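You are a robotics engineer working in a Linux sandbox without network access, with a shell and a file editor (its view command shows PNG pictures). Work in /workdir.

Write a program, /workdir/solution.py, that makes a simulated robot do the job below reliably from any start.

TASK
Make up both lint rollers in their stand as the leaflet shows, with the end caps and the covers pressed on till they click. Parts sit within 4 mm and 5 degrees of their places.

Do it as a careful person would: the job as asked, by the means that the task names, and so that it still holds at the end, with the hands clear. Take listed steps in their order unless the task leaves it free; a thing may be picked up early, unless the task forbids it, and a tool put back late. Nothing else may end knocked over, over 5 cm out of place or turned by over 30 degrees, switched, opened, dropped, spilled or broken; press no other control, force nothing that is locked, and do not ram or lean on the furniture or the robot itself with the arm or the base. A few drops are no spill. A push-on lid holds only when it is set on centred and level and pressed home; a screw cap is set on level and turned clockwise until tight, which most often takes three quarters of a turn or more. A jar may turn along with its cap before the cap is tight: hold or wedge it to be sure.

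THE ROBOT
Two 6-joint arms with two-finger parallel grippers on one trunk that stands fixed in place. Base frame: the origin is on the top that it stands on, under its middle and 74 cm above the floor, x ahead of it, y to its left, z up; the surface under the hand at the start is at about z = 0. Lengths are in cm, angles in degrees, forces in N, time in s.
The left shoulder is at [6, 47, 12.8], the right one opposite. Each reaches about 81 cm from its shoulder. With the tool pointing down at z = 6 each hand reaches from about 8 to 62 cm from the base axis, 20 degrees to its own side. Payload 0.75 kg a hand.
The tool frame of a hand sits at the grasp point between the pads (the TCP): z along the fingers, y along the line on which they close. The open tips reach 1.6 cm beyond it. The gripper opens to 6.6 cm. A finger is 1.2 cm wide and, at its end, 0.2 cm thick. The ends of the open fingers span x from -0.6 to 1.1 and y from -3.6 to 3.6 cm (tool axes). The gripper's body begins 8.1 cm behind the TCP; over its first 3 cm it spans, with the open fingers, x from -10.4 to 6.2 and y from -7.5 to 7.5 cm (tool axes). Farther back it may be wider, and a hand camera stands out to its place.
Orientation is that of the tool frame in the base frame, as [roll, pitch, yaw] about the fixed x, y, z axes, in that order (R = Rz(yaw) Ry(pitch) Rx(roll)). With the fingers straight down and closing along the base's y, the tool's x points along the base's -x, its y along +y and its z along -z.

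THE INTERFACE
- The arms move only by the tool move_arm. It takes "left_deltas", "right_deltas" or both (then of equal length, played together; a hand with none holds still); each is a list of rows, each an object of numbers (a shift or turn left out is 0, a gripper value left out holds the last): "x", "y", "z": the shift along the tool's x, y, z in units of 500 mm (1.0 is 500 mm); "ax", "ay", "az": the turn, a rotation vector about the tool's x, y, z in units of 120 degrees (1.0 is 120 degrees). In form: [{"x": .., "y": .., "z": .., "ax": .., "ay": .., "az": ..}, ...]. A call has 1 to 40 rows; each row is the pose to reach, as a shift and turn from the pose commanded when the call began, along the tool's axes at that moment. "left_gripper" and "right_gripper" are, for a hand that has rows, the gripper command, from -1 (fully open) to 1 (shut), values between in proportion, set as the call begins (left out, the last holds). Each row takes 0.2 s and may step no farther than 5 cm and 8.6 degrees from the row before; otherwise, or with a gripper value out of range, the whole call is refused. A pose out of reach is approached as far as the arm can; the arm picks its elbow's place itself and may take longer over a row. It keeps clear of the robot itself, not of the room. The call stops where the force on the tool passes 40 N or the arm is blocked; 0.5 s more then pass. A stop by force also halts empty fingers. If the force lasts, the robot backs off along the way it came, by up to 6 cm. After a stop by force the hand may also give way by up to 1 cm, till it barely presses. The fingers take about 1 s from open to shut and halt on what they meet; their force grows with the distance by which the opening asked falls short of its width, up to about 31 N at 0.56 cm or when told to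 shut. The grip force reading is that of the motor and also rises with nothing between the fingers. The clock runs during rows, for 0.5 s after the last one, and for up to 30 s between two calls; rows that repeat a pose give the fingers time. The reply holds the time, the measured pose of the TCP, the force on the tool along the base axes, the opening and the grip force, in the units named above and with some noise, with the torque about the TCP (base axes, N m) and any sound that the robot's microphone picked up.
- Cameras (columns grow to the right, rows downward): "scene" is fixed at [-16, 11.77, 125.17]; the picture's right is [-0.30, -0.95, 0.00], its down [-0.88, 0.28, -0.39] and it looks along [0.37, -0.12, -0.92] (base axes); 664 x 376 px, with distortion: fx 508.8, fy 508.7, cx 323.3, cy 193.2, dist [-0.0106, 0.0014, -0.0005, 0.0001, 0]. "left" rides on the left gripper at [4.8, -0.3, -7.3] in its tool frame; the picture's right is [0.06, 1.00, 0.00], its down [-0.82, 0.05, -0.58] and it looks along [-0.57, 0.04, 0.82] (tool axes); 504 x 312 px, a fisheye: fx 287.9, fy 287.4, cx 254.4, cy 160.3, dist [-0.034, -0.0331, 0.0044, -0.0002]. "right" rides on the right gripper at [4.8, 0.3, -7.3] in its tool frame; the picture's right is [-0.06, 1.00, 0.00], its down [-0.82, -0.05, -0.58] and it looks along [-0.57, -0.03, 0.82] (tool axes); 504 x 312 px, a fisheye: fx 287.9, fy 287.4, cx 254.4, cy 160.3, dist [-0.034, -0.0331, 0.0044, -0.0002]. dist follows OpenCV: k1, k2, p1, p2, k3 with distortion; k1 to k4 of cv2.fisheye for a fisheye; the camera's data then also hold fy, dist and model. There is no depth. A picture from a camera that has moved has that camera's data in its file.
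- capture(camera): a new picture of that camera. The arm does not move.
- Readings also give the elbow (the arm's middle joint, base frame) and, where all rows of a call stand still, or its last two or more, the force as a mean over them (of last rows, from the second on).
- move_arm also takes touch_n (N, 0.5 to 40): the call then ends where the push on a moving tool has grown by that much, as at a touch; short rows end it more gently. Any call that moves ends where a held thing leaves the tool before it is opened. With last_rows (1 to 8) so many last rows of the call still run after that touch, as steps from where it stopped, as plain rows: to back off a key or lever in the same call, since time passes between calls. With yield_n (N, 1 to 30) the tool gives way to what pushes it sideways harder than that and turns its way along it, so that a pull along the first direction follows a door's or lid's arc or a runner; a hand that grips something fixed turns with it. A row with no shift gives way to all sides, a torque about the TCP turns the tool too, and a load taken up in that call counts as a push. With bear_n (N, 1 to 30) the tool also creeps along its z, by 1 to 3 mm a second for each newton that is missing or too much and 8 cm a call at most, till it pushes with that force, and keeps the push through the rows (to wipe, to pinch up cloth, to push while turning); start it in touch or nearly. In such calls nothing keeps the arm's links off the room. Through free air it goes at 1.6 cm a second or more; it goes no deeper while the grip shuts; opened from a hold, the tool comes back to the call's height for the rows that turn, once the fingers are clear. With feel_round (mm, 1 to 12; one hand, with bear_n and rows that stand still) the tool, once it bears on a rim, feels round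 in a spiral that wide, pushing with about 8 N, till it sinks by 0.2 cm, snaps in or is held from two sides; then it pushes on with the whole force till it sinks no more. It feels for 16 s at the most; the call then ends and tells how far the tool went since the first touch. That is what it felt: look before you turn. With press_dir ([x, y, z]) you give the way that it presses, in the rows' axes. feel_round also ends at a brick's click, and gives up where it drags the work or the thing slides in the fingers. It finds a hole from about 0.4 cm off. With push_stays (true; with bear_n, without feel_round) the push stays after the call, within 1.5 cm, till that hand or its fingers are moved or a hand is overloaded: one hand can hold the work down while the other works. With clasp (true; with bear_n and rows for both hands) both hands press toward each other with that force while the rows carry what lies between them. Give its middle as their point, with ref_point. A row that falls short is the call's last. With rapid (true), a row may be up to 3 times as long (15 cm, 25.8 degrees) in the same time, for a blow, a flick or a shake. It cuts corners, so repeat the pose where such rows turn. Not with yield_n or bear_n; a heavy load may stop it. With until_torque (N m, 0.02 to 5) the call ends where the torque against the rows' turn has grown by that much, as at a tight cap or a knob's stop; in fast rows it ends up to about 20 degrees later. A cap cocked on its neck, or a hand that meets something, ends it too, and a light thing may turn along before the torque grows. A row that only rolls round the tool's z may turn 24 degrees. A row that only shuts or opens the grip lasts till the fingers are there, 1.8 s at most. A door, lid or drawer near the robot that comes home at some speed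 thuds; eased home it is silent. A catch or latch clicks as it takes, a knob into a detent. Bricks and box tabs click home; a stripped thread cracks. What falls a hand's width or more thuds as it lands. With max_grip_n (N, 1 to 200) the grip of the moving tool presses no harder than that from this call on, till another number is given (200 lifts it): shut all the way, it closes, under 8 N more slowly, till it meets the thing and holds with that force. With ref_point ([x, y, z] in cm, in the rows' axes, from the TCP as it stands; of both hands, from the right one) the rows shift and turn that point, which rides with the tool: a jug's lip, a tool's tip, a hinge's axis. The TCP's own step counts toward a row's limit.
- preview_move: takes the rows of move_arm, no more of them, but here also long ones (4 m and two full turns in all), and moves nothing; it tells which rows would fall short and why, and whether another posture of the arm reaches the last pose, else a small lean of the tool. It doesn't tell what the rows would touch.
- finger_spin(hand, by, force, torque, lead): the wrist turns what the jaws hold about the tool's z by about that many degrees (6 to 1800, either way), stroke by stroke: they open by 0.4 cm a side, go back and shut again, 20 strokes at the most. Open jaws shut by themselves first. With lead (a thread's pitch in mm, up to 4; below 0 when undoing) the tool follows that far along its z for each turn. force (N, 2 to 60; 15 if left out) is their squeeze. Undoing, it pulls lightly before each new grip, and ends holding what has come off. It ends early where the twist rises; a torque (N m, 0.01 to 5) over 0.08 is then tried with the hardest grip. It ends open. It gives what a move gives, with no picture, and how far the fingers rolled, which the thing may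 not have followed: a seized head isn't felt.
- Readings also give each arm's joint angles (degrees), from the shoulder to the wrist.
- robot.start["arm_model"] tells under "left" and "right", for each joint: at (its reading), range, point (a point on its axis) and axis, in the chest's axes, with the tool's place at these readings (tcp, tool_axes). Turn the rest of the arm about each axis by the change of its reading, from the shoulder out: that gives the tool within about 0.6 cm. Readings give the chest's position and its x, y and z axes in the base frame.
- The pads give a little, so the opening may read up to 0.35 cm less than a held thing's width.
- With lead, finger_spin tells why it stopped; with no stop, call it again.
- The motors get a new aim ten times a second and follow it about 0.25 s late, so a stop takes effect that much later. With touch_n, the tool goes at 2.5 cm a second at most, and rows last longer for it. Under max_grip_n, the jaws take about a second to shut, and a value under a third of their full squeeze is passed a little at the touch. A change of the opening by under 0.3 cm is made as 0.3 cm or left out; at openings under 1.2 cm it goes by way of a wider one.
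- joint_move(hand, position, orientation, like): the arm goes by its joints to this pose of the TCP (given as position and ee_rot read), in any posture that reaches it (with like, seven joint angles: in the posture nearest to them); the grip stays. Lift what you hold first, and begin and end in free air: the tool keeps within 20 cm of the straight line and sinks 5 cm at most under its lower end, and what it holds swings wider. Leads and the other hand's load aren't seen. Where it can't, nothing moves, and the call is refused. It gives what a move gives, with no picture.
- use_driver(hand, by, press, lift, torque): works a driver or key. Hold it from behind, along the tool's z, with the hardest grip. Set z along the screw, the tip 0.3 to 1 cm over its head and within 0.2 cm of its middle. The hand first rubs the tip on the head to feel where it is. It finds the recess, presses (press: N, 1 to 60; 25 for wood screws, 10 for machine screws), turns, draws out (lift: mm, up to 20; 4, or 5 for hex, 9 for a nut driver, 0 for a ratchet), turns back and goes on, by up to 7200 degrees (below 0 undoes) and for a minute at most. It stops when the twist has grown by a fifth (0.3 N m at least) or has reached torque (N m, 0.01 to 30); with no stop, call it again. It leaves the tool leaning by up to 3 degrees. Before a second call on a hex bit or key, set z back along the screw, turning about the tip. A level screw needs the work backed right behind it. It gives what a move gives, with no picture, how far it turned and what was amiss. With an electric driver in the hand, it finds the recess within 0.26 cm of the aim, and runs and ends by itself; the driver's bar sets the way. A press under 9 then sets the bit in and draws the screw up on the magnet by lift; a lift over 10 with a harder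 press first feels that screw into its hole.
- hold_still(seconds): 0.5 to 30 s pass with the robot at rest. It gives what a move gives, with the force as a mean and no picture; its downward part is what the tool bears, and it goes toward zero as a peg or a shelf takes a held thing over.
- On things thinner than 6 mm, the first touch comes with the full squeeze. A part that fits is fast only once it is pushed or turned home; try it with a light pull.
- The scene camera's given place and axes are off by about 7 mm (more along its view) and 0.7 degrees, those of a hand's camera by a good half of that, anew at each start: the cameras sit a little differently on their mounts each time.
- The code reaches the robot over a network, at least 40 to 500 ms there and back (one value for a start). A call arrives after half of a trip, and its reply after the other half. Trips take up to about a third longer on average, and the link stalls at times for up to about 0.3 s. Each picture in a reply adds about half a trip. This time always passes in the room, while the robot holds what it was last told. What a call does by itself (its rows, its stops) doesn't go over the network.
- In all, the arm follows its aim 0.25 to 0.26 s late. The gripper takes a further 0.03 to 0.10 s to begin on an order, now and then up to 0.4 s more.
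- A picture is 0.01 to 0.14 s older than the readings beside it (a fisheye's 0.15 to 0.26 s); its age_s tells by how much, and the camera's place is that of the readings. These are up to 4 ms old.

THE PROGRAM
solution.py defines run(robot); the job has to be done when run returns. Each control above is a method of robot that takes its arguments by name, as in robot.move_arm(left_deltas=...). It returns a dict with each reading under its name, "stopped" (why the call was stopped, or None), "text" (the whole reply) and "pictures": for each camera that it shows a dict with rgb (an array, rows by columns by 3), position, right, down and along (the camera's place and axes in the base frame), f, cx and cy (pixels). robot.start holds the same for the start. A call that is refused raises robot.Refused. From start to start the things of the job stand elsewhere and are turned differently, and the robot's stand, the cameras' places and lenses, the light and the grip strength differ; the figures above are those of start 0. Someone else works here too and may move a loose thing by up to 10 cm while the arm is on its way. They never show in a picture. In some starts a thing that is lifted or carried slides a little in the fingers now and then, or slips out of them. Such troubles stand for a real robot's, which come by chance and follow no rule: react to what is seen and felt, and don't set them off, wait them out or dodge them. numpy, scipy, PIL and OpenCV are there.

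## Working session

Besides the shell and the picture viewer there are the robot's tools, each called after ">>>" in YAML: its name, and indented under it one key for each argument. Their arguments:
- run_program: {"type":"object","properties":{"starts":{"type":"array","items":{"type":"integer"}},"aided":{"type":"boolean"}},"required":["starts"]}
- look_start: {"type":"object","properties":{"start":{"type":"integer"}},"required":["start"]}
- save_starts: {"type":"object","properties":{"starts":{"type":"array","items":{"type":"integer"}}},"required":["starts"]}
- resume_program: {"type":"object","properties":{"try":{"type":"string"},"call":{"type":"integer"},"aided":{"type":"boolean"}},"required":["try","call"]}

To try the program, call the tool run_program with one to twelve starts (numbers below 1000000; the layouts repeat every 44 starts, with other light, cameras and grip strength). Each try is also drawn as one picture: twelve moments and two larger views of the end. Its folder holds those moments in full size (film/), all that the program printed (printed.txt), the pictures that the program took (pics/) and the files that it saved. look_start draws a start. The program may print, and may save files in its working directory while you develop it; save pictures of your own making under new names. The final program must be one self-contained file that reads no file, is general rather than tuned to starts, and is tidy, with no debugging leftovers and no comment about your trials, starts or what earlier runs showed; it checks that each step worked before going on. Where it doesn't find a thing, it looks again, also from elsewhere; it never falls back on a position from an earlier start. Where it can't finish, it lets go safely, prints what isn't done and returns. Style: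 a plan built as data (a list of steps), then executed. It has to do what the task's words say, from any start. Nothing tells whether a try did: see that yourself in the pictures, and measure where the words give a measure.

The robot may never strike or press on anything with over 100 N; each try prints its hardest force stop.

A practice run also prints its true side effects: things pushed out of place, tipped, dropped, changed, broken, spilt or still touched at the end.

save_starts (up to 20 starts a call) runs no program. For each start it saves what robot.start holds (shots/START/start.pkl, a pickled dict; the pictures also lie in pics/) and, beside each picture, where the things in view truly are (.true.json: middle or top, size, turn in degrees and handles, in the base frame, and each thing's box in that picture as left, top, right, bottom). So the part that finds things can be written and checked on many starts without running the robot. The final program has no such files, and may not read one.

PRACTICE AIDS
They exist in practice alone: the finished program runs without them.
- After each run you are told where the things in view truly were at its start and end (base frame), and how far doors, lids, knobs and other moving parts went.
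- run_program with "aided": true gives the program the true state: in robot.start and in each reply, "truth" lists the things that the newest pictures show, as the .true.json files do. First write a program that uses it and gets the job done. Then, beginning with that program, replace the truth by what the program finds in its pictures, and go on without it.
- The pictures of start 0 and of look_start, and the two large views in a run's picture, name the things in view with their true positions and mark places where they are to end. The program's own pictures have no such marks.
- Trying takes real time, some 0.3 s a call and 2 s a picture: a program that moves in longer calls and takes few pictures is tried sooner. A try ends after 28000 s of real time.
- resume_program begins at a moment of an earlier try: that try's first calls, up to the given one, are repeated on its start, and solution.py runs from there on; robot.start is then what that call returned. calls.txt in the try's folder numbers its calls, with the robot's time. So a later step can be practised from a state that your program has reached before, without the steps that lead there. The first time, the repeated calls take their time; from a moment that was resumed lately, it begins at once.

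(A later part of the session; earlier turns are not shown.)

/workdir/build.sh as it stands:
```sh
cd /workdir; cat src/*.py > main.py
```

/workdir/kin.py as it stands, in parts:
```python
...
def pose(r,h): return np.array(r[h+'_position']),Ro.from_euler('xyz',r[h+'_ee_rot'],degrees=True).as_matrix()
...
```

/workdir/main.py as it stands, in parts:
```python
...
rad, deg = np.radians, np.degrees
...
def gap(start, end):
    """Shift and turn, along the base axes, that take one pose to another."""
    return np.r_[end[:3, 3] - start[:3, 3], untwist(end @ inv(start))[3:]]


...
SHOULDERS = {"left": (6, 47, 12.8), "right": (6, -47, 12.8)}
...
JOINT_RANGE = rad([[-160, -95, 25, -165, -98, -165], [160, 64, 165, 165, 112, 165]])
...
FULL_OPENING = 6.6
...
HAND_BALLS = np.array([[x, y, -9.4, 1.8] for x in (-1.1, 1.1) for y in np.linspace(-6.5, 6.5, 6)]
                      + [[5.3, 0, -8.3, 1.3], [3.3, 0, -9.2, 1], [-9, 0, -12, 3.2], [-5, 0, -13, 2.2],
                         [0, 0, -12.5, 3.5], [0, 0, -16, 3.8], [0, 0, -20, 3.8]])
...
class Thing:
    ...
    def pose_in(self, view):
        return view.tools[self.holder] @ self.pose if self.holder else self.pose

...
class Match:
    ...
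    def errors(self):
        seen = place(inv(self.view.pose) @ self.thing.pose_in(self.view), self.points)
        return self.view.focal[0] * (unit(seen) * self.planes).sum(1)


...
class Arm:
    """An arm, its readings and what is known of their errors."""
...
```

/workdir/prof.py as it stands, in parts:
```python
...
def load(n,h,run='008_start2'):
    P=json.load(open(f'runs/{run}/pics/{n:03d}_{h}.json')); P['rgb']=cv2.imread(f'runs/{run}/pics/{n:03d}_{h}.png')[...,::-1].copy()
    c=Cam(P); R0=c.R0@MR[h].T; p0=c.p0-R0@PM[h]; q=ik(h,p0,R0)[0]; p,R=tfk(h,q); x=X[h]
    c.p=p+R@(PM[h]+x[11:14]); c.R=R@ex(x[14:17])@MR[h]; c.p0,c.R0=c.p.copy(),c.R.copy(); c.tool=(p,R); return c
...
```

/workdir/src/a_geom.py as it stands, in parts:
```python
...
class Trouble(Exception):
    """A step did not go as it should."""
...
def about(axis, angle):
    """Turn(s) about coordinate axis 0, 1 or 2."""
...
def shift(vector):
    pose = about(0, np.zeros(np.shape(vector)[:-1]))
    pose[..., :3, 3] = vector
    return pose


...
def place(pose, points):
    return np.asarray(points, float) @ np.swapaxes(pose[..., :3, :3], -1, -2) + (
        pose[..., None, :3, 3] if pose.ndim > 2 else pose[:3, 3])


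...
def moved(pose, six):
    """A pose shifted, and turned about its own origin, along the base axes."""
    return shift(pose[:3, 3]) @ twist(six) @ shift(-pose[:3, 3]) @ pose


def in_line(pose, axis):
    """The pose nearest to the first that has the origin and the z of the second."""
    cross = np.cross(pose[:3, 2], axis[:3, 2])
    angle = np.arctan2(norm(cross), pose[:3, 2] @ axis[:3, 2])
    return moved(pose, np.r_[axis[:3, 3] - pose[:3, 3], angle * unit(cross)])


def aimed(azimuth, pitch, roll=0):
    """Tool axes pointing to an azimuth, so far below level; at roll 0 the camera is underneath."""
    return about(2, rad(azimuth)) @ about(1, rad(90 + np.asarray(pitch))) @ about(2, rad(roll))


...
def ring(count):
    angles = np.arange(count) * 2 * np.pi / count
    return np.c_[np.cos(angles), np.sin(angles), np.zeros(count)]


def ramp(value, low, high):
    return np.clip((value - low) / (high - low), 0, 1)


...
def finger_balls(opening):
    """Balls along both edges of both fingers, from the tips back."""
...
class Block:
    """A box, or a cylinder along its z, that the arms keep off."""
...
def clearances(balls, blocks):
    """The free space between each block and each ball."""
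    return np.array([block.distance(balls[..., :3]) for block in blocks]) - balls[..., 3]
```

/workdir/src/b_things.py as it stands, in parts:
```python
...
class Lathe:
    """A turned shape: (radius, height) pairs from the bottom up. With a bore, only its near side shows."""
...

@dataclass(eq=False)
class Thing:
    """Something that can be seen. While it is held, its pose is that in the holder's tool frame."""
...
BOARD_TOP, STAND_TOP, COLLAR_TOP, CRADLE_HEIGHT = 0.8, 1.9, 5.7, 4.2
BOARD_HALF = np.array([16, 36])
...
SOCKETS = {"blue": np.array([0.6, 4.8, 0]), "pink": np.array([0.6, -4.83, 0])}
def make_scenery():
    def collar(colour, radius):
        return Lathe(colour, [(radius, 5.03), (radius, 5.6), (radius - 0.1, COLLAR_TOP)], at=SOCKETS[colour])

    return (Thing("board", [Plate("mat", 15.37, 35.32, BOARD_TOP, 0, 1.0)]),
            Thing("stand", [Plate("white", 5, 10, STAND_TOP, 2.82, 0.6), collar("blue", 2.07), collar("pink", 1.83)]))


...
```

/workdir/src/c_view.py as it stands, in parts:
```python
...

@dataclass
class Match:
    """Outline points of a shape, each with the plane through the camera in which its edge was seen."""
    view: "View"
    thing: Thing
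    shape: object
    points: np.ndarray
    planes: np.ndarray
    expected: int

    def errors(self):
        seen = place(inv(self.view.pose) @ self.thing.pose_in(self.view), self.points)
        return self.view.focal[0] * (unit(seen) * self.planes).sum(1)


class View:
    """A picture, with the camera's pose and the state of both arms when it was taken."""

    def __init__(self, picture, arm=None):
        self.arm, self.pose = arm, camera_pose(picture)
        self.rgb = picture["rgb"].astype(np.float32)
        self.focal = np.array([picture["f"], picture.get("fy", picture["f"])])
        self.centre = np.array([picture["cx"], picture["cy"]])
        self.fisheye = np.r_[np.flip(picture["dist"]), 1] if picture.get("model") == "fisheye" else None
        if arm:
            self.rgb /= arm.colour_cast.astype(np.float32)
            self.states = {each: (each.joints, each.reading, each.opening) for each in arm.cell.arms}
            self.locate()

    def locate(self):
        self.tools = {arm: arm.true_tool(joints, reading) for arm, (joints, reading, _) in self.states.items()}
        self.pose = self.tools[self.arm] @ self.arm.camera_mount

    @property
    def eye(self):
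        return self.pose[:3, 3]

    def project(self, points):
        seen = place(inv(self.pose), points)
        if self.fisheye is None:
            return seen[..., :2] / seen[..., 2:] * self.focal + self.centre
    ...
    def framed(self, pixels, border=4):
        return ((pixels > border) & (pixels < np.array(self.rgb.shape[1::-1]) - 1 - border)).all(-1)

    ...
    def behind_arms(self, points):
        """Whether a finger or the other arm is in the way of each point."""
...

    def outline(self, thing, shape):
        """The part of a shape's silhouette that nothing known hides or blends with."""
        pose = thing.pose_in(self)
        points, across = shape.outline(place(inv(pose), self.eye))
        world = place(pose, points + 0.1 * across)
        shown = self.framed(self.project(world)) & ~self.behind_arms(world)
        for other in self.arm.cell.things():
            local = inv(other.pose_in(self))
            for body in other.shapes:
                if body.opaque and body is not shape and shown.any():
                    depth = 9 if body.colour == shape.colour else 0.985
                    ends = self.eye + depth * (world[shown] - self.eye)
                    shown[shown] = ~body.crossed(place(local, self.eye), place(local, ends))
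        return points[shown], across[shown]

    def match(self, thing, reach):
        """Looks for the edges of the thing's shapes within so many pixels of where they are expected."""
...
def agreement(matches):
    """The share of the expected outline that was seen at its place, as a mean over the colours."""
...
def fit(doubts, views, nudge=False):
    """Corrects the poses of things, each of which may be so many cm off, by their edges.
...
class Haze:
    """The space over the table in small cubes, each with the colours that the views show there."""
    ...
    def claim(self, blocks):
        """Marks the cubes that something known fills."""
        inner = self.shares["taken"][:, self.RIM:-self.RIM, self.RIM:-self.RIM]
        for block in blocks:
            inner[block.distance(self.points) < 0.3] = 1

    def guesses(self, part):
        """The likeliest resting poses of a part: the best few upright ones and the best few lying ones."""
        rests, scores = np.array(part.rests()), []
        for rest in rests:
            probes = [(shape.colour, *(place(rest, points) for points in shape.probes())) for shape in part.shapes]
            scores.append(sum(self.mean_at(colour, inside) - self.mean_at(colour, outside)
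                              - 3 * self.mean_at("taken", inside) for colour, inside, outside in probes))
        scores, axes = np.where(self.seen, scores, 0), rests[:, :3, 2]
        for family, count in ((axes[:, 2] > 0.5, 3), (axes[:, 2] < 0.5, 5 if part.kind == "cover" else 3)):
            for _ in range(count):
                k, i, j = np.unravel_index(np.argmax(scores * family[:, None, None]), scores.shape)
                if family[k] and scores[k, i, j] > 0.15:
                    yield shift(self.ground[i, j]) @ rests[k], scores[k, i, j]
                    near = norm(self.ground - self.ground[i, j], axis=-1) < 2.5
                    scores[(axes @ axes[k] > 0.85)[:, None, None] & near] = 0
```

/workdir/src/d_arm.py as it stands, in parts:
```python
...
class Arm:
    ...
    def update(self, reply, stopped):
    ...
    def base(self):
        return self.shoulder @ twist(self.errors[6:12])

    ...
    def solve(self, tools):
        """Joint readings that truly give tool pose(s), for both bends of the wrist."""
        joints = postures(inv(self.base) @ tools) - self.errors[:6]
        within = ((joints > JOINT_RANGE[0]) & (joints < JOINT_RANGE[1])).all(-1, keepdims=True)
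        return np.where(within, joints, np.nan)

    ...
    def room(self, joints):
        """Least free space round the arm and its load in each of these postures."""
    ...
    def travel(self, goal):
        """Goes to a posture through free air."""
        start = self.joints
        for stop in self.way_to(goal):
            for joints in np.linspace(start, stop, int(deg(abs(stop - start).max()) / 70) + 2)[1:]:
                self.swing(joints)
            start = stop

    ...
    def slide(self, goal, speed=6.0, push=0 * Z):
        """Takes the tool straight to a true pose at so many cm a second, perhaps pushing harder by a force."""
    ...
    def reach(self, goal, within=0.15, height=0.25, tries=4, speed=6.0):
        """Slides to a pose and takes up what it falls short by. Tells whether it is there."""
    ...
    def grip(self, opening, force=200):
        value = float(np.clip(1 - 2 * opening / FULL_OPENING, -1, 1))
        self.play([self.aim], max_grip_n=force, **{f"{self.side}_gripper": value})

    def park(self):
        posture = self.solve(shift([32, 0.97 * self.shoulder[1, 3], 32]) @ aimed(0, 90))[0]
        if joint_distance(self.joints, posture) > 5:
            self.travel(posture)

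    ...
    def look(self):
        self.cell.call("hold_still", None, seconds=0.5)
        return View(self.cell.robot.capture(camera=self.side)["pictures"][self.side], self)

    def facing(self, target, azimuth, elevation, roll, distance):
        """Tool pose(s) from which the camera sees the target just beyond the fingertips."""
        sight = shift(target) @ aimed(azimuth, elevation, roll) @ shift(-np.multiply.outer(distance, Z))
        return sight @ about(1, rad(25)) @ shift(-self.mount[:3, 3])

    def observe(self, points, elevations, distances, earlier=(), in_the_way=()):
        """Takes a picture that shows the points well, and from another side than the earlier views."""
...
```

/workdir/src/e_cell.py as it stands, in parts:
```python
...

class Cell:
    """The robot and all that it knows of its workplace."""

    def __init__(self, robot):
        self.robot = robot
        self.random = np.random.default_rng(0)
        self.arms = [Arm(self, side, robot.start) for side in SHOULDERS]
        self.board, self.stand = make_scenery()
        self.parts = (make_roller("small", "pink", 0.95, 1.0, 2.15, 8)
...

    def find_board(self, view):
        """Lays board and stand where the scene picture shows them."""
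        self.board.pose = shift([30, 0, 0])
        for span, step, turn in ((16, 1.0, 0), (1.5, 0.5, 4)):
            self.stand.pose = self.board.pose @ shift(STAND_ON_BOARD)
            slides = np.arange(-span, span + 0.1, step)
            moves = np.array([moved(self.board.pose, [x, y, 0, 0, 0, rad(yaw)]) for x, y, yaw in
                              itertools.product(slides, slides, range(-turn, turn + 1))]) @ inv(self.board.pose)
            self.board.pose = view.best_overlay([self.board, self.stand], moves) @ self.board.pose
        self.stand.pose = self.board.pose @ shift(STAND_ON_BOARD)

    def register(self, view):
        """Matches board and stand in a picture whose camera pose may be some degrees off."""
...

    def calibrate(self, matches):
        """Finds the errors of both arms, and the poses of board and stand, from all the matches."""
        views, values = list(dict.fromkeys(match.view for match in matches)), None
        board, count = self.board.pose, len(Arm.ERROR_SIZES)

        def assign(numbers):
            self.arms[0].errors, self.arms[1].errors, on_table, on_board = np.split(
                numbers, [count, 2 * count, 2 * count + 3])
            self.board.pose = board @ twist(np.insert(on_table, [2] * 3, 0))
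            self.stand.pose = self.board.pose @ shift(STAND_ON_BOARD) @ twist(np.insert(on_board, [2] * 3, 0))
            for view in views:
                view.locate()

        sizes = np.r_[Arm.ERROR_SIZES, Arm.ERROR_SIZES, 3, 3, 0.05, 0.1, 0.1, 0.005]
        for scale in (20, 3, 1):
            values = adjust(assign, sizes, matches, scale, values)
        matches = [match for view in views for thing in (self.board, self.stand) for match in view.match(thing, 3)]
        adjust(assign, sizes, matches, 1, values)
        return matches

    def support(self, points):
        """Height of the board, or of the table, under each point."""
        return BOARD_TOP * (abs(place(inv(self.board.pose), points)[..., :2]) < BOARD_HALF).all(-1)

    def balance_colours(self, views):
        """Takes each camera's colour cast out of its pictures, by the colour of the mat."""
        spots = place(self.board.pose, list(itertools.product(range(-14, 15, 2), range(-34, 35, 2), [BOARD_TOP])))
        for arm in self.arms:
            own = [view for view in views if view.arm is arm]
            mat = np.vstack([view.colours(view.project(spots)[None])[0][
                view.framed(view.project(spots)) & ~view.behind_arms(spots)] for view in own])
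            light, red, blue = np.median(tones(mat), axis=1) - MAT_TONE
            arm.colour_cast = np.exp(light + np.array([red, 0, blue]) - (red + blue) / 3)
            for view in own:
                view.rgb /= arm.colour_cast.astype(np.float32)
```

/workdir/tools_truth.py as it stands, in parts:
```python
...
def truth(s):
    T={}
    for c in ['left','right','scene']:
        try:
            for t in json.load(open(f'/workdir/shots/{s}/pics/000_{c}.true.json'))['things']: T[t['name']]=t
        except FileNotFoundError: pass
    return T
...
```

```bash
cd /workdir && python3 - <<'E'
p='src/b_things.py'; s=open(p).read()
a=s.index('@dataclass(eq=False)\nclass Part')
s=s[:a]+'''@dataclass
class Kind:
    """How a kind of part is handled."""
    squeeze: float  # N
    pitches: tuple  # of the fingers below level, once the part is upright
    beyond: float  # how far the fingertips pass its axis
    clicks: bool


KINDS = {"handle": Kind(20, (0, 15, 30), 0.9, False),
         "roll": Kind(10, (0, 15, 30, 45, 60), 1.0, False),
         "cap": Kind(15, (45, 55, 65, 75, 85), 0.2, True),
         "cover": Kind(10, (0, 15, 30, 45), 1.0, True)}


@dataclass(eq=False)
class Part(Thing):
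    """A part of a roller. Its z points up once it is in place, with the origin at its lower end."""
    kind: str = ""
    colour: str = ""
    stack: list = None  # cylinders (radius, from, to) that hold it
    holds: tuple = ()  # heights at which it may be gripped
    base: Thing = None  # what it goes on
    offset: np.ndarray = None  # where it sits on that
    stroke: float = 0  # how far it slides to get there
    fitted: bool = False
    last_seen: np.ndarray = None

    def __post_init__(self):
        self.radius = max(radius for radius, _, _ in self.stack)
        self.width = 2 * self.stack[-1][0]
        self.length = self.stack[-1][2]

    @property
    def seat(self):
        return self.base.pose @ shift(self.offset)

    @property
    def middle(self):
        return place(self.world, self.length / 2 * Z)

    def misplacement(self):
        """How far it is beside and above its seat, and by how many degrees it leans."""
        local = inv(self.seat) @ self.world
        return norm(local[:2, 3]), local[2, 3], deg(np.arccos(min(local[2, 2], 1)))

    def blocks(self):
        return [Block(self.world @ shift(Z * (low + high) / 2), (radius, radius, (high - low) / 2), True)
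                for radius, low, high in self.stack]

    def balls(self):
        balls = []
        for radius, low, high in self.stack:
            inset = min(0.7 * radius, (high - low) / 2)
            balls += [[0, 0, h, radius] for h in np.linspace(low + inset, high - inset, int((high - low) / radius) + 1)]
        return np.array(balls)

    def rests(self):
        """The poses in which it may rest, with its middle over the origin."""
        heights = {"handle": [CRADLE_HEIGHT - BOARD_TOP, self.radius]}.get(self.kind, [self.radius])
        yaws = rad(np.arange(0, 180 if self.kind in ("roll", "cap") else 360, 30 if self.kind == "cap" else 10))
        return [shift(0 * Z)] * (self.kind in ("roll", "cap")) + [
            shift(height * Z) @ about(2, yaw) @ about(1, np.pi / 2) @ shift(-self.length / 2 * Z)
            for height in heights for yaw in yaws]


FLANGE_TOP, BOSS_TOP, STUD_HEIGHT, CAP_HEIGHT = 8.97, 9.6, 0.8, 1.6


def make_roller(stand, size, colour, grip, spindle, flange, length):
    """The four parts of one roller, from the radii of its handle and the length of its roll."""
    def part(kind, shapes, stack, holds, base, offset, stroke):
        return Part(f"{size} {kind}", shapes, None, None, kind, colour, stack, holds, base, offset, stroke)

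    top, roll, cap = BOSS_TOP + length + 0.2, flange - 0.55, flange - 0.85
    profile = [(grip - 0.4, 0), (grip - 0.12, 0.2), (grip, 0.6), (grip, 4), (grip - 0.11, 5.3), (grip - 0.11, 7.2),
               (grip, 7.95), (grip + 0.33, 8.55), (flange, 8.55), (flange, FLANGE_TOP), (flange - 0.4, FLANGE_TOP),
               (flange - 0.4, 9.45), (flange - 0.55, BOSS_TOP), (spindle, BOSS_TOP), (spindle, top - 0.2),
               (spindle - 0.15, top), (0.55, top), (0.55, top + STUD_HEIGHT - 0.1), (0.45, top + STUD_HEIGHT)]
    handle = part("handle", [Lathe(colour, profile)],
                  [(grip, 0, 8.2), (flange, 8.2, BOSS_TOP), (spindle, BOSS_TOP, top + STUD_HEIGHT)],
                  (12.5, 13.5), stand, SOCKETS[colour] + STAND_TOP * Z, COLLAR_TOP - STAND_TOP)
    core = [Lathe("core", [(spindle + 0.25, h), (spindle + 0.25, h + 0.02)], opaque=False) for h in (-0.02, length)]
    rim = Lathe(colour, [(flange, 0), (flange, 0.9)], bore=flange - 0.15)
    tube = Lathe(f"clear {colour}", [(flange - 0.15, 0.9), (flange - 0.15, length + 3)], opaque=False)
    return [handle,
            part("roll", [Lathe("paper", [(roll, 0), (roll, length)])] + core, [(roll, 0, length)],
                 (length / 2, length - 2.5), handle, BOSS_TOP * Z, top + STUD_HEIGHT - BOSS_TOP),
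            part("cap", [Lathe(colour, [(cap, 0), (cap, CAP_HEIGHT - 0.2), (cap - 0.2, CAP_HEIGHT)])],
                 [(cap, 0, CAP_HEIGHT)], (0.75,), handle, top * Z, STUD_HEIGHT),
            part("cover", [rim, tube], [(flange, 0, 0.9), (flange - 0.15, 0.9, length + 3)],
                 (length / 2 + 0.5, length - 1), handle, FLANGE_TOP * Z, top + CAP_HEIGHT - FLANGE_TOP)]
'''
open(p,'w').write(s)

p='src/e_cell.py'; s=open(p).read()
a=s.index('class Cell:'); b=s.index('    def find_board')
s=s[:a]+'''# Where the right hand looks at the stand from: azimuth, elevation, roll, distance. The left one mirrors it.
SURVEY = np.array([(-60, 80, 135, 24), (-30, 80, 90, 24), (30, 35, 90, 42), (0, 65, -45, 32),
                   (0, 35, 0, 32), (60, 35, -90, 42), (30, 50, -135, 32), (60, 65, 180, 32)])
LEAFLET_FOOT, TALLEST_LOOSE = 19.9, 12
FOUND = 0.4  # the agreement of its edges at which a thing counts as seen


class Cell:
    """The robot and all that it knows of its workplace."""

    def __init__(self, robot):
        self.robot = robot
        self.random = np.random.default_rng(0)
        self.arms = [Arm(self, side, robot.start) for side in SHOULDERS]
        self.board, self.stand = make_scenery()
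        self.parts = (make_roller(self.stand, "large", "blue", 1.2, 1.32, 2.65, 10)
                      + make_roller(self.stand, "small", "pink", 0.95, 1.0, 2.15, 8))
        self.cradles, self.sounds = [], []

    def other(self, arm):
        return self.arms[arm is self.arms[0]]

    def things(self):
        return [thing for thing in [self.stand] + self.parts if thing.pose is not None]

    def missing(self):
        return [part for part in self.parts if part.pose is None]

    def call(self, control, mover, **arguments):
        reply = getattr(self.robot, control)(**arguments)
        for arm in self.arms:
            arm.update(reply, arm is mover and reply["stopped"])
        self.sounds += [line for line in reply["text"].splitlines() if "click" in line]
        return reply

    # ---- what is in the way

    def furniture(self):
        leaflet = self.board.pose @ shift(LEAFLET_FOOT * X) @ about(1, rad(20)) @ shift([5, 0, 14])
        return [Block(leaflet, (5, 24, 14.5)), Block(self.stand.pose, (5, 10, STAND_TOP))] + self.cradles + [
            Block(self.stand.pose @ shift(socket), (2.1, 2.1, COLLAR_TOP), True) for socket in SOCKETS.values()]

    def blocks(self, without=None):
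        """Everything to keep off. While a part is missing, that is all the space in which it may be."""
        ground = [Block(shift(-50 * Z), (200, 200, 50 + TALLEST_LOOSE * bool(self.missing()))),
                  Block(self.board.pose, (*BOARD_HALF, BOARD_TOP)), Block(np.eye(4), (6, 6, 150), True)]
        return ground + self.furniture() + [block for part in self.parts for block in (
            part.blocks() if part.pose is not None and not part.holder and part is not without else [])]

    def support(self, points):
        """Height of the board, or of the table, under each point."""
        return BOARD_TOP * (abs(place(inv(self.board.pose), points)[..., :2]) < BOARD_HALF).all(-1)

    # ---- calibration

    def survey(self):
        """Looks at the stand from all round with both hands, and learns their errors from it."""
        self.board.pose = self.stand.pose = shift([28, 0, 0])
        for arm in self.arms:
            arm.grip(FULL_OPENING)
            arm.park()
        self.find_board(View(self.robot.capture(camera="scene")["pictures"]["scene"]))
        target, views, matches = place(self.stand.pose, 3 * Z), [], []
        for arm, mirror in zip(self.arms, (-1, 1)):
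            bearing = deg(np.arctan2(*(target - arm.shoulder[:3, 3])[1::-1]))
            for azimuth, elevation, roll, distance in SURVEY * [mirror, 1, mirror, 1]:
                tools = arm.facing(target, bearing + azimuth, elevation, roll, distance * np.array([1, 1.2, 0.85, 1.4]))
                choices = np.swapaxes(arm.solve(tools), 0, 1).reshape(-1, 6)
                choices = choices[abs(choices[:, 3]) < rad(135)]
                for posture in choices[arm.room(choices) > 3][:1]:
                    arm.travel(posture)
                    views.append(arm.look())
                    found = self.register(views[-1])
                    matches += found if agreement(found) > FOUND else []
            arm.park()
            if len({match.view for match in matches if match.view.arm is arm}) < 4:
                raise Trouble(f"the {arm.side} hand does not see the stand")
        if agreement(self.calibrate(matches)) < FOUND:
            raise Trouble("the pictures of the stand do not agree")
        for view in views:
            view.locate()
        self.balance_colours(views)
        return views

'''+s[b:]
a=s.index('    def support(self, points):',s.index('def calibrate')); b=s.index('    def balance_colours')
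s=s[:a]+s[b:]
s=s.replace("arm.colour_cast = np.exp(light + np.array([red, 0, blue]) - (red + blue) / 3)\n            for view in own:\n                view.rgb /= arm.colour_cast.astype(np.float32)\n","cast = np.exp(light + np.array([red, 0, blue]) - (red + blue) / 3)\n            arm.colour_cast = arm.colour_cast * cast\n            for view in own:\n                view.rgb /= cast.astype(np.float32)\n")
s+='''
    # ---- finding parts

    def search(self, views=()):
        """Finds the missing parts: first where they are likely to be, then all over the table."""
        views, likely = list(views), [part.last_seen for part in self.missing() if part.last_seen is not None]
        if len(likely) < len(self.missing()):
            likely += [(14, -30), (38, -32), (42, -8), (42, 12), place(self.board.pose, 22 * Y)[:2]]
        anywhere = sorted(itertools.product((12, 28, 44), range(-44, 45, 22)),
                          key=lambda spot: norm(spot - np.array(likely[0])))
        for spots in [likely] + [[spot] for spot in anywhere]:
            for spot in spots:
                views += self.overlook(np.r_[spot, 3], 2 if len(spots) > 2 else 3)
            far = self.board.pose[0, 3] + LEAFLET_FOOT + 2
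            self.identify(views, np.maximum(np.min(spots, 0) - 22, (0, -70)), np.minimum(np.max(spots, 0) + 22, (far, 70)))
            if not self.missing():
                return
        raise Trouble(f"the {self.missing()[0].name} is nowhere to be seen")

    def overlook(self, spot, count):
        arm = min(self.arms, key=lambda arm: norm(spot - arm.shoulder[:3, 3]) + 100 * bool(arm.load))
        self.other(arm).park()
        views, standing = [], [part for part in self.parts if part.fitted]
        for _ in range(count):
            views.append(arm.observe(spot + np.vstack([5 * ring(5), 11 * ring(9)]), (50, 85), (30, 40), views, standing))
        return views

    def identify(self, views, low, high):
        """Gives a pose to each missing part that the views show between two corners on the table."""
        haze = Haze(self, views, low, high)
        haze.claim(self.furniture() + [block for part in self.things()[1:] for block in part.blocks()])
        for part in 2 * sorted(self.missing(), key=lambda part: list(KINDS).index(part.kind)):
            if part.pose is not None:
                continue
            best, best_pose = FOUND, None
            for part.pose, likelihood in haze.guesses(part):
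                near = sorted((view for view in views if view.shows(part.middle)),
                              key=lambda view: norm(view.eye - part.middle))[:6]
                merit = fit({part: 0.8}, near)[0] if len(near) > 1 else 0
                if merit > best + 0.05:
                    best, best_pose = merit, part.pose
            part.pose = best_pose
            if best_pose is not None:
                haze.claim(part.blocks())
                self.note_cradles(part)

    def note_cradles(self, part):
        if part.kind == "handle" and part.last_seen is None:
            turn = about(2, np.arctan2(part.pose[1, 2], part.pose[0, 2]))
            self.cradles += [Block(shift(place(part.pose, height * Z) * [1, 1, 0]) @ turn, (0.6, 1.8, 4.4))
                             for height in (2.1, part.length - 3)]
'''
open(p,'w').write(s)
p='src/c_view.py'; s=open(p).read()
s=s.replace('''    def outline(self, thing, shape):''','''    def shows(self, point):
        return self.framed(self.project(point), 15) and not self.behind_arms(point[None])[0]

    def outline(self, thing, shape):''')
s=s.replace("for family, count in ((axes[:, 2] > 0.5, 3), (axes[:, 2] < 0.5, 5 if part.kind == \"cover\" else 3)):\n            for _ in range(count):","for family in (axes[:, 2] > 0.5, axes[:, 2] < 0.5):\n            for _ in range(4):")
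open(p,'w').write(s)
E
cat > src/f_grasp.py <<'E'


# ---------------------------------------------------------------- choosing a grasp

HOVER, LIFT, GAP = 7, 7, 1.5  # before gripping, after gripping, and before going in
TIP = np.array([0.22, 0, 1.6])


def opening_for(part):
    return min(part.width + 2, FULL_OPENING)


def awkwardness(arm, ways, opening, blocks):
    """Rates ways of the tool (way, pose along it) by free space and by the joints' reserve.

    Gives the cost of each way, infinite if it cannot be gone, and the postures along it.
    """
    joints = arm.solve(ways)
    reserve = deg(np.minimum(joints - JOINT_RANGE[0], JOINT_RANGE[1] - joints).min((-2, -1)))
    bend = deg(abs(joints[..., 4]).min(-1))
    possible = (reserve > 3) & (bend > 12) & (np.ptp(joints, axis=-2).max(-1) < rad(100))
    cost = np.full(possible.shape, np.inf)
    on_tool = np.vstack([finger_balls(opening), HAND_BALLS])
    balls = arm.balls(joints[possible], on_tool)
    wanted = np.r_[np.clip(1.4 - 0.25 * on_tool[:, 2], 1, 3.5), np.full(balls.shape[-2] - len(on_tool), 4)]
    tight = np.maximum(1 - clearances(balls, blocks) / wanted, 0).max((-2, -1))
    cost[possible] = (np.where(tight < 1, 2 * tight ** 2, np.inf).sum(0) + ramp(reserve[possible], 12, 0) ** 2
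                      + ramp(bend[possible], 35, 10) ** 2 + ramp(deg(abs(joints[possible][:, 0, 3])), 100, 170))
    return cost.min(0), joints[np.argmin(cost, 0), np.arange(len(ways))]


def holds(part, style):
    """Tool poses all round a part, in its frame, for one height, pitch and roll."""
    height, pitch, roll = style
    return (shift(height * Z) @ aimed(np.arange(0, 360, 10), pitch, roll)
            @ shift(KINDS[part.kind].beyond * Z - TIP))


def ways_in(part, tools):
    """For tool poses in the part's frame: the way down to its seat and away again."""
    seated, start = part.seat @ tools, shift((part.stroke + GAP + 2) * Z)
    return np.stack([start @ seated, shift(part.stroke / 2 * Z) @ seated, seated, seated @ shift(-HOVER * Z)], 1)


def choose_grasp(cell, part):
    """The arm, its posture before the part, and the tool's pose in the part's frame."""
    best, choice = np.inf, None
    for arm, *style in itertools.product(cell.arms, part.holds, KINDS[part.kind].pitches, (0, 180)):
        tools = holds(part, style)
        at = part.pose @ tools
        taking, postures = awkwardness(arm, np.stack([at @ shift(-HOVER * Z), at, shift(LIFT * Z) @ at], 1),
                                       opening_for(part), cell.blocks())
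        taking += 6 * at[:, 2, 1] ** 2 * abs(part.pose[2, 2] < 0.7) + 0.02 * abs(style[1] - KINDS[part.kind].pitches[1])
        if taking.min() < best:
            cost = taking.min() + awkwardness(arm, ways_in(part, tools), opening_for(part), cell.blocks(part))[0].min()
            if cost < best:
                best, choice = cost, (arm, postures[np.argmin(taking), 0], tools[np.argmin(taking)])
    if choice is None:
        raise Trouble(f"there is no way to grip the {part.name}")
    return choice
E
cat > src/g_steps.py <<'E'


# ---------------------------------------------------------------- the steps

def lose(part, why):
    """Forgets where a part is."""
    part.last_seen = part.middle[:2]
    if part.holder:
        part.holder.load = None
    part.pose, part.holder, part.fitted = None, None, False
    raise Trouble(f"the {part.name} {why}")


def take(cell, part):
    """Picks a part up, looking at it on the way in since it may have been moved."""
    arm, posture, hold = choose_grasp(cell, part)
    cell.other(arm).park()
    arm.grip(opening_for(part))
    arm.travel(posture)
    for doubt, distance in ((1.0, 3.5), (0.4, 0)):
        if fit({part: doubt}, [arm.look()])[0] < 0.25:
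            arm.slide(shift(LIFT * Z) @ arm.tool)
            lose(part, "is not where it was")
        arm.reach(part.pose @ hold @ shift(-distance * Z), within=0.12 + 0.03 * distance, height=0.15, speed=4)
    arm.grip(0, KINDS[part.kind].squeeze)
    part.pose, part.holder, arm.load = inv(hold), arm, part
    arm.slide(shift(LIFT * Z) @ arm.tool, speed=5)
    check_hold(part)


def check_hold(part):
    """Makes sure that a part is in the fingers, and finds how it lies in them."""
    arm = part.holder
    if abs(arm.opening - part.width + 0.1) > 0.6:
        lose(part, "is not in the fingers")
    fit({part: 0.7}, [arm.look()])


def held_over_seat(part, height):
    """The tool pose that holds the part so high over its seat."""
    return in_line(part.world, part.seat @ shift(height * Z)) @ inv(part.pose)


def carry(cell, part):
    """Brings a held part over its seat, from the side that leaves the arm most room."""
    arm = part.holder
    tools = about(2, rad(np.arange(0, 360, 10))) @ inv(part.pose)
    cost, postures = awkwardness(arm, ways_in(part, tools), opening_for(part), cell.blocks())
    if np.isinf(cost.min()):
        raise Trouble(f"the {part.name} cannot be put in as it is held")
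    cell.other(arm).park()
    arm.travel(postures[np.argmin(cost), 0])
    check_hold(part)


def measure(cell, part, arm, count):
    """Measures a part against what it goes on, with this arm's camera and from more sides with the other's."""
    below = [part.base] + [other for other in cell.parts if other.fitted and other.base is part.base is not cell.stand
                           and other is not part]
    beside = [other for other in cell.parts if other.fitted and other.colour != part.colour]
    heights = np.r_[np.linspace(-3, 0, 3), np.linspace(0.2, min(part.length, 8), 5)]
    points = place(part.world, heights[:, None] * Z)
    views = []
    for _ in range(count):
        views.append(cell.other(arm).observe(points, (0, 45), (15, 30), views, beside))
    views.append(arm.look())
    seen = fit({part: 0.6, **dict.fromkeys(below, 0.4)}, views, nudge=True)
    return min(seen[:2]) > 0.3


def line_up(cell, part):
    """Holds a part just over its seat, in line with it."""
    arm = part.holder
    for _ in range(4):
        arm.reach(held_over_seat(part, part.stroke + GAP), within=0.2, height=0.4, speed=4)
        seen = measure(cell, part, arm, 2)
        beside, _, lean = part.misplacement()
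        if seen and beside < 0.8 and lean < 5:
            return
        check_hold(part)
    raise Trouble(f"the {part.name} cannot be seen well enough")


def lower(part):
    """Slides a part toward its seat, in short steps while it enters. Tells how high over it it ends."""
    arm = part.holder
    arm.reach(held_over_seat(part, part.stroke + 0.4), within=0.06, height=0.2, tries=6, speed=3)
    height = part.misplacement()[1]
    while height > 0.12:
        wanted = max(height - (0.4 if height > part.stroke - 3.5 else 1.0), 0.03)
        for _ in range(2):
            arm.slide(held_over_seat(part, wanted), speed=3)
            height = part.misplacement()[1]
            if height < wanted + 0.2:
                break
        else:
            break
    return height


def let_go(arm):
    """Opens the fingers and draws them back."""
    part = arm.load
    arm.grip(opening_for(part))
    part.pose, part.holder, arm.load = part.world, None, None
    arm.slide(arm.tool @ shift(-HOVER * Z), speed=5)


def set_in_place(cell, part):
    if not part.holder:
        take(cell, part)
    arm = part.holder
    carry(cell, part)
    line_up(cell, part)
    height = lower(part)
    let_go(arm)
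    part.fitted = True
    measure(cell, part, arm, 1)
E
sh build.sh; python3 -c "import main"
```

```text
(no output)
```

```bash
cd /workdir && cat > dev.py <<'E'
"""dev harness: logging, checkpoints"""
import sys,pickle,warnings,time,glob,os; sys.path.insert(0,'/workdir'); warnings.simplefilter('ignore')
import main as M
from main import *
np.set_printoptions(precision=2,suppress=True,linewidth=200)
NAMES={'handle':'roller handle','roll':'sticky roll','cap':'end cap','cover':'roller cover'}
class Proxy:
    def __init__(s,r): s.r=r; s.start=r.start; s.Refused=r.Refused; s.n=0; s.truth={}; s.t=0; s.note(r.start)
    def note(s,rep):
        for t in rep.get('truth') or []: s.truth[t['name']]=dict(t,n=s.n)
        s.t=rep.get('t',s.t); s.last=rep
    def __getattr__(s,k):
        def f(**a):
            s.n+=1
            try: rep=getattr(s.r,k)(**a)
            except s.Refused as e: print('  #%d refused'%s.n,k,str(e)[:150]); raise
            s.note(rep)
            extra=[l for l in rep['text'].splitlines() if k!='capture' and not l.startswith(('t:','left_','right_','chest','left joints','right joints'))]
            if extra: print('  #%d'%s.n,k,'TEXT',extra)
            return rep
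        return f
P=None; C=None; VERBOSE=1
def tname(p): return p.name.split()[0]+' '+NAMES[p.kind]
def terr(p):
    t=P.truth.get(tname(p)); s=P.truth.get('lint roller stand')
    if not t or not s or p.pose is None: return ''
    rel=place(inv(C.stand.pose),p.middle)+np.array(s['centre'])*[1,1,0]
    return 'true %s tilt %s (#%d) err %s'%(t['centre'],t.get('tilt'),t['n'],rel-t['centre'])
def draw(v,things,k=2):
    im=cv2.resize(np.clip(v.rgb*1.3,0,255).astype(np.uint8)[...,::-1],None,fx=k,fy=k,interpolation=cv2.INTER_CUBIC)
    def dot(u,col): cv2.circle(im,(int((u[0]+.5)*k),int((u[1]+.5)*k)),1,col,-1)
    for t in things:
        for s in t.shapes:
            for u in v.project(place(t.pose_in(v),v.outline(t,s)[0])): dot(u,(0,255,255))
        for m in v.match(t,3):
            for u,e in zip(v.project(place(t.pose_in(v),m.points)),m.errors()): dot(u,(0,255,0) if abs(e)<1.2 else (0,0,255))
    return im
def state(c):
    return dict(arms=[{k:getattr(a,k) for k in('errors','colour_cast','aim','drag','mount','joints','reading','opening')} for a in c.arms],board=c.board.pose,stand=c.stand.pose,cradles=c.cradles,
        parts=[(p.pose,p.holder and p.holder.side,p.fitted,p.last_seen) for p in c.parts],n=P.n if P else 0,random=c.random.bit_generator.state)
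def restore(c,s):
    for a,d in zip(c.arms,s['arms']): a.__dict__.update(d); a.load=None
    c.board.pose,c.stand.pose,c.cradles=s['board'],s['stand'],s['cradles']; c.random.bit_generator.state=s['random']
    for p,(p.pose,h,p.fitted,p.last_seen) in zip(c.parts,s['parts']):
        p.holder=h and [a for a in c.arms if a.side==h][0]
        if h: p.holder.load=p
def vdump(v): return dict(side=v.arm.side,pic=v.picture,states=list(v.states.values()))
def vload(c,d):
    keep=[(a.joints,a.reading,a.opening) for a in c.arms]
    for a,s in zip(c.arms,d['states']): a.joints,a.reading,a.opening=s
    v=View(d['pic'],[a for a in c.arms if a.side==d['side']][0])
    for a,s in zip(c.arms,keep): a.joints,a.reading,a.opening=s
    return v
def checkpoint(tag=''):
    pickle.dump(state(C),open('ck%04d.pkl'%P.n,'wb')); print('== #%d t=%.0f'%(P.n,P.t),tag,flush=True)
_vi=View.__init__
def vi(s,picture,arm=None): _vi(s,picture,arm); s.picture=picture
View.__init__=vi
def hook():
    _fit=M.fit; _slide=Arm.slide; _id=Cell.identify; _cg=M.choose_grasp
    def fit(doubts,views,nudge=False):
        if sys._getframe(1).f_code.co_name=='identify': return _fit(doubts,views,nudge)
        before=[t.pose for t in doubts]; pickle.dump(dict(state=state(C),doubts=[(t.name,d) for t,d in doubts.items()],views=[vdump(v) for v in views],nudge=nudge,truth=P.truth),open('fit%04d.pkl'%P.n,'wb'))
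        r=_fit(doubts,views,nudge)
        for t,b,q in zip(doubts,before,r):
            m=shift(getattr(t,'length',0)/2*Z); g=gap(b@m,t.pose@m)
            print('  #%d fit %s %.2f moved %.2f cm %.1f deg'%(P.n,t.name,q,norm(g[:3]),deg(norm(g[3:]))),*((terr(t),'mis',np.array(t.misplacement()) if t.base.pose is not None and nudge else '') if isinstance(t,Part) else ()))
        cv2.imwrite('fit%04d.jpg'%P.n,np.hstack([draw(v,doubts) for v in views])); return r
    def slide(s,goal,*a,**k):
        g0=gap(s.tool,goal); _slide(s,goal,*a,**k); g=gap(s.tool,goal)
        if VERBOSE: print('  #%d slide'%P.n,sys._getframe(1).f_code.co_name,g0[:3],'left',g[:3],'%.1f deg'%deg(norm(g[3:])),'F',s.force,'w',s.opening)
    def identify(s,views,low,high):
        miss=s.missing(); t=time.time(); pickle.dump(dict(state=state(C),views=[vdump(v) for v in views],low=low,high=high,truth=P.truth),open('id%04d.pkl'%P.n,'wb')); _id(s,views,low,high)
        print('  #%d identify %d views %.0f s'%(P.n,len(views),time.time()-t))
        for p in miss:
            if p.pose is None: print('    ',p.name,'MISSING')
            else: print('    ',p.name,p.middle,'axis',p.pose[:3,2],terr(p))
    def cg(c,p):
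        t=time.time(); a,q,h=r=_cg(c,p); print('  grasp',a.side,'h %.1f pitch %.0f'%(h[2,3],-deg(np.arcsin(h[2,2]))),'cam','under' if h[2,0]<0 else 'over','tool z',(p.pose@h)[:3,2],'%.1f s'%(time.time()-t)); return r
    M.fit=fit; Arm.slide=slide; Cell.identify=identify; M.choose_grasp=cg
def begin(robot,resume=None):
    global P,C
    P=Proxy(robot); hook()
    if resume:
        d,n=resume; d=glob.glob('/workdir/runs/'+d)[0]; P.start=pickle.load(open(d+'/start.pkl','rb')); P.note(P.start); C=Cell(P); restore(C,pickle.load(open(d+'/ck%04d.pkl'%n,'rb'))); P.n=n
    else: C=Cell(P)
    pickle.dump(P.start,open('start.pkl','wb'))
    return C,{p.name:p for p in C.parts}
E
cat > solution.py <<'E'
import sys; sys.path.insert(0,'/workdir')
from dev import *
def run(robot):
    c,N=begin(robot)
    c.search(c.survey()); checkpoint('found')
    for k in ('handle','roll'):
        for s in ('large','small'):
            set_in_place(c,N[s+' '+k]); checkpoint(s+' '+k)
E
```

```text
(no output)
```

>>> run_program:
  starts: [0]
  aided: true

```text
start 0: the program ran to its end; ended at 547 s after 413 calls; force stops 0; side effects: none; picture: runs/014_start0/film.png
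truly, at the start (base frame, cm): large roller handle middle [32.3, 25.9, 4.2], turned -90.0 degrees; large sticky roll middle [41.8, -28.0, 5.8], turned -64.0 degrees; small roller handle middle [31.3, 15.9, 4.2], turned -90.0 degrees; small sticky roll middle [11.7, -26.4, 4.0], turned 137.0 degrees; large end cap middle [47.6, 14.2, 1.6], turned -178.0 degrees; large roller cover middle [46.2, -20.2, 3.4], turned -165.0 degrees; small end cap middle [30.5, -15.1, 1.6], turned 9.0 degrees; small roller cover middle [34.1, -25.6, 2.9], turned 168.0 degrees; lint roller stand middle [29.5, -1.0, 3.3], turned -90.0 degrees; lint roller board middle [32.5, -1.0, 2.2], turned -90.0 degrees; lint roller leaflet middle [62.0, -1.0, 13.3], turned -90.0 degrees
truly, at the end (base frame, cm): large roller handle middle [30.1, 3.8, 12.3], turned -117.0 degrees; large sticky roll middle [30.1, 3.8, 16.6], turned -128.0 degrees; small roller handle middle [30.1, -5.8, 11.3], turned 142.0 degrees; small sticky roll middle [30.0, -5.8, 15.6], turned 148.0 degrees; large end cap middle [47.6, 14.2, 1.6], turned -178.0 degrees; large roller cover middle [46.0, -20.7, 3.4], turned -113.0 degrees; small end cap middle [30.5, -15.1, 1.6], turned 9.0 degrees; small roller cover middle [33.8, -25.5, 2.9], turned 167.0 degrees; lint roller stand middle [29.5, -1.0, 3.3], turned -90.0 degrees; lint roller board middle [32.5, -1.0, 2.2], turned -90.0 degrees; lint roller leaflet middle [62.0, -1.0, 13.3], turned -90.0 degrees
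 [-0.07  0.09  0.27] 0.9 deg F [-0.7 -7.  -1.2] w 3.11
  #382 slide reach [-0.07  0.09  0.27] left [-0.01 -0.14 -0.19] 0.3 deg F [ 1.2 -2.7 -3.3] w 3.11
  #383 slide reach [-0.01 -0.14 -0.19] left [ 0.04 -0.02 -0.13] 0.3 deg F [ 2.1 10.6  1.3] w 3.11
  #384 slide lower [ 0.04 -0.02 -0.4 ] left [ 0.05  0.11 -0.2 ] 0.2 deg F [-1.1  1.7  2.4] w 3.11
  #385 slide lower [ 0.05  0.11 -0.4 ] left [ 0.03 -0.06  0.09] 0.1 deg F [-1.4  0.9  2.8] w 3.11
  #386 slide lower [ 0.02 -0.06 -0.4 ] left [-0.01  0.02 -0.02] 0.2 deg F [-0.7  1.2  3.2] w 3.11
  #387 slide lower [-0.02  0.02 -0.4 ] left [-0.06  0.02  0.06] 0.2 deg F [-1.4  0.5  4. ] w 3.11
  #388 slide lower [-0.07  0.02 -0.4 ] left [-0.09 -0.01 -0.01] 0.3 deg F [-0.4  0.9  3.6] w 3.11
  #389 slide lower [-0.09 -0.01 -0.4 ] left [ 0.1  -0.04 -0.01] 0.1 deg F [-0.4  0.8  3.8] w 3.11
  #390 slide lower [ 0.1  -0.04 -0.4 ] left [ 0.04 -0.02  0.05] 0.4 deg F [-0.7  0.5  3.3] w 3.11
  #391 slide lower [ 0.04 -0.02 -0.4 ] left [-0.04  0.08 -0.11] 0.1 deg F [-1.4  0.9  3.3] w 3.11
  #392 slide lower [-0.04  0.08 -0.4 ] left [-0.06  0.05  0.03] 0.3 deg F [0.1 2.4 3.7] w 3.11
  #393 slide lower [-0.07  0.05 -0.4 ] left [-0.   -0.02  0.04] 0.3 deg F [-0.1  1.2  3.7] w 3.11
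  #394 slide lower [-0.01 -0.02 -0.4 ] left [ 0.08 -0.15 -0.05] 0.5 deg F [-0.9  1.   4.5] w 3.11
  #395 slide lower [ 0.07 -0.16 -1.  ] left [0.05 0.01 0.01] 0.2 deg F [-1.7  0.1  3.7] w 3.11
  #396 slide lower [ 0.04  0.01 -1.  ] left [-0.1  -0.04 -0.09] 0.2 deg F [-0.9  1.4  4. ] w 3.11
  #397 slide lower [-0.11 -0.05 -1.  ] left [-0.11  0.14  0.14] 0.4 deg F [-0.1  0.9  4.1] w 3.11
  #398 slide lower [-0.13  0.14 -1.  ] left [ 0.04 -0.01  0.04] 0.6 deg F [-0.3  0.1  3.9] w 3.11
  #399 slide lower [ 0.03 -0.02 -1.  ] left [ 0.06 -0.06 -0.07] 0.2 deg F [-0.2  0.2  3.4] w 3.11
  #400 slide lower [ 0.05 -0.06 -0.18] left [ 0.05 -0.06 -0.16] 0.2 deg F [-1.4 -3.4  4.8] w 3.11
  #401 slide lower [ 0.05 -0.06 -0.16] left [ 0.03 -0.07 -0.15] 0.1 deg F [-1.2  1.   6.6] w 3.11
  #402 slide lower [ 0.03 -0.07 -0.15] left [-0.08 -0.07 -0.04] 0.3 deg F [-1.3  4.9  6.9] w 3.11
  #404 slide let_go [-5.66 -2.04  3.57] left [-0.19  0.16  0.14] 0.5 deg F [ 2.5 10.1 -0.9] w 5.21
  #413 fit small roll 0.33 moved 0.16 cm 1.3 deg true [30.0, -5.8, 15.6] tilt 0 (#413) err [ 0.11  0.01 -0.07] mis [ 0.09 -0.03  0.61]
  #413 fit small handle 0.59 moved 0.23 cm 0.7 deg true [30.1, -5.8, 11.3] tilt 0 (#413) err [-0.02 -0.03 -0.04] mis [0.02 0.06 0.16]
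== #413 t=547 small roll
```

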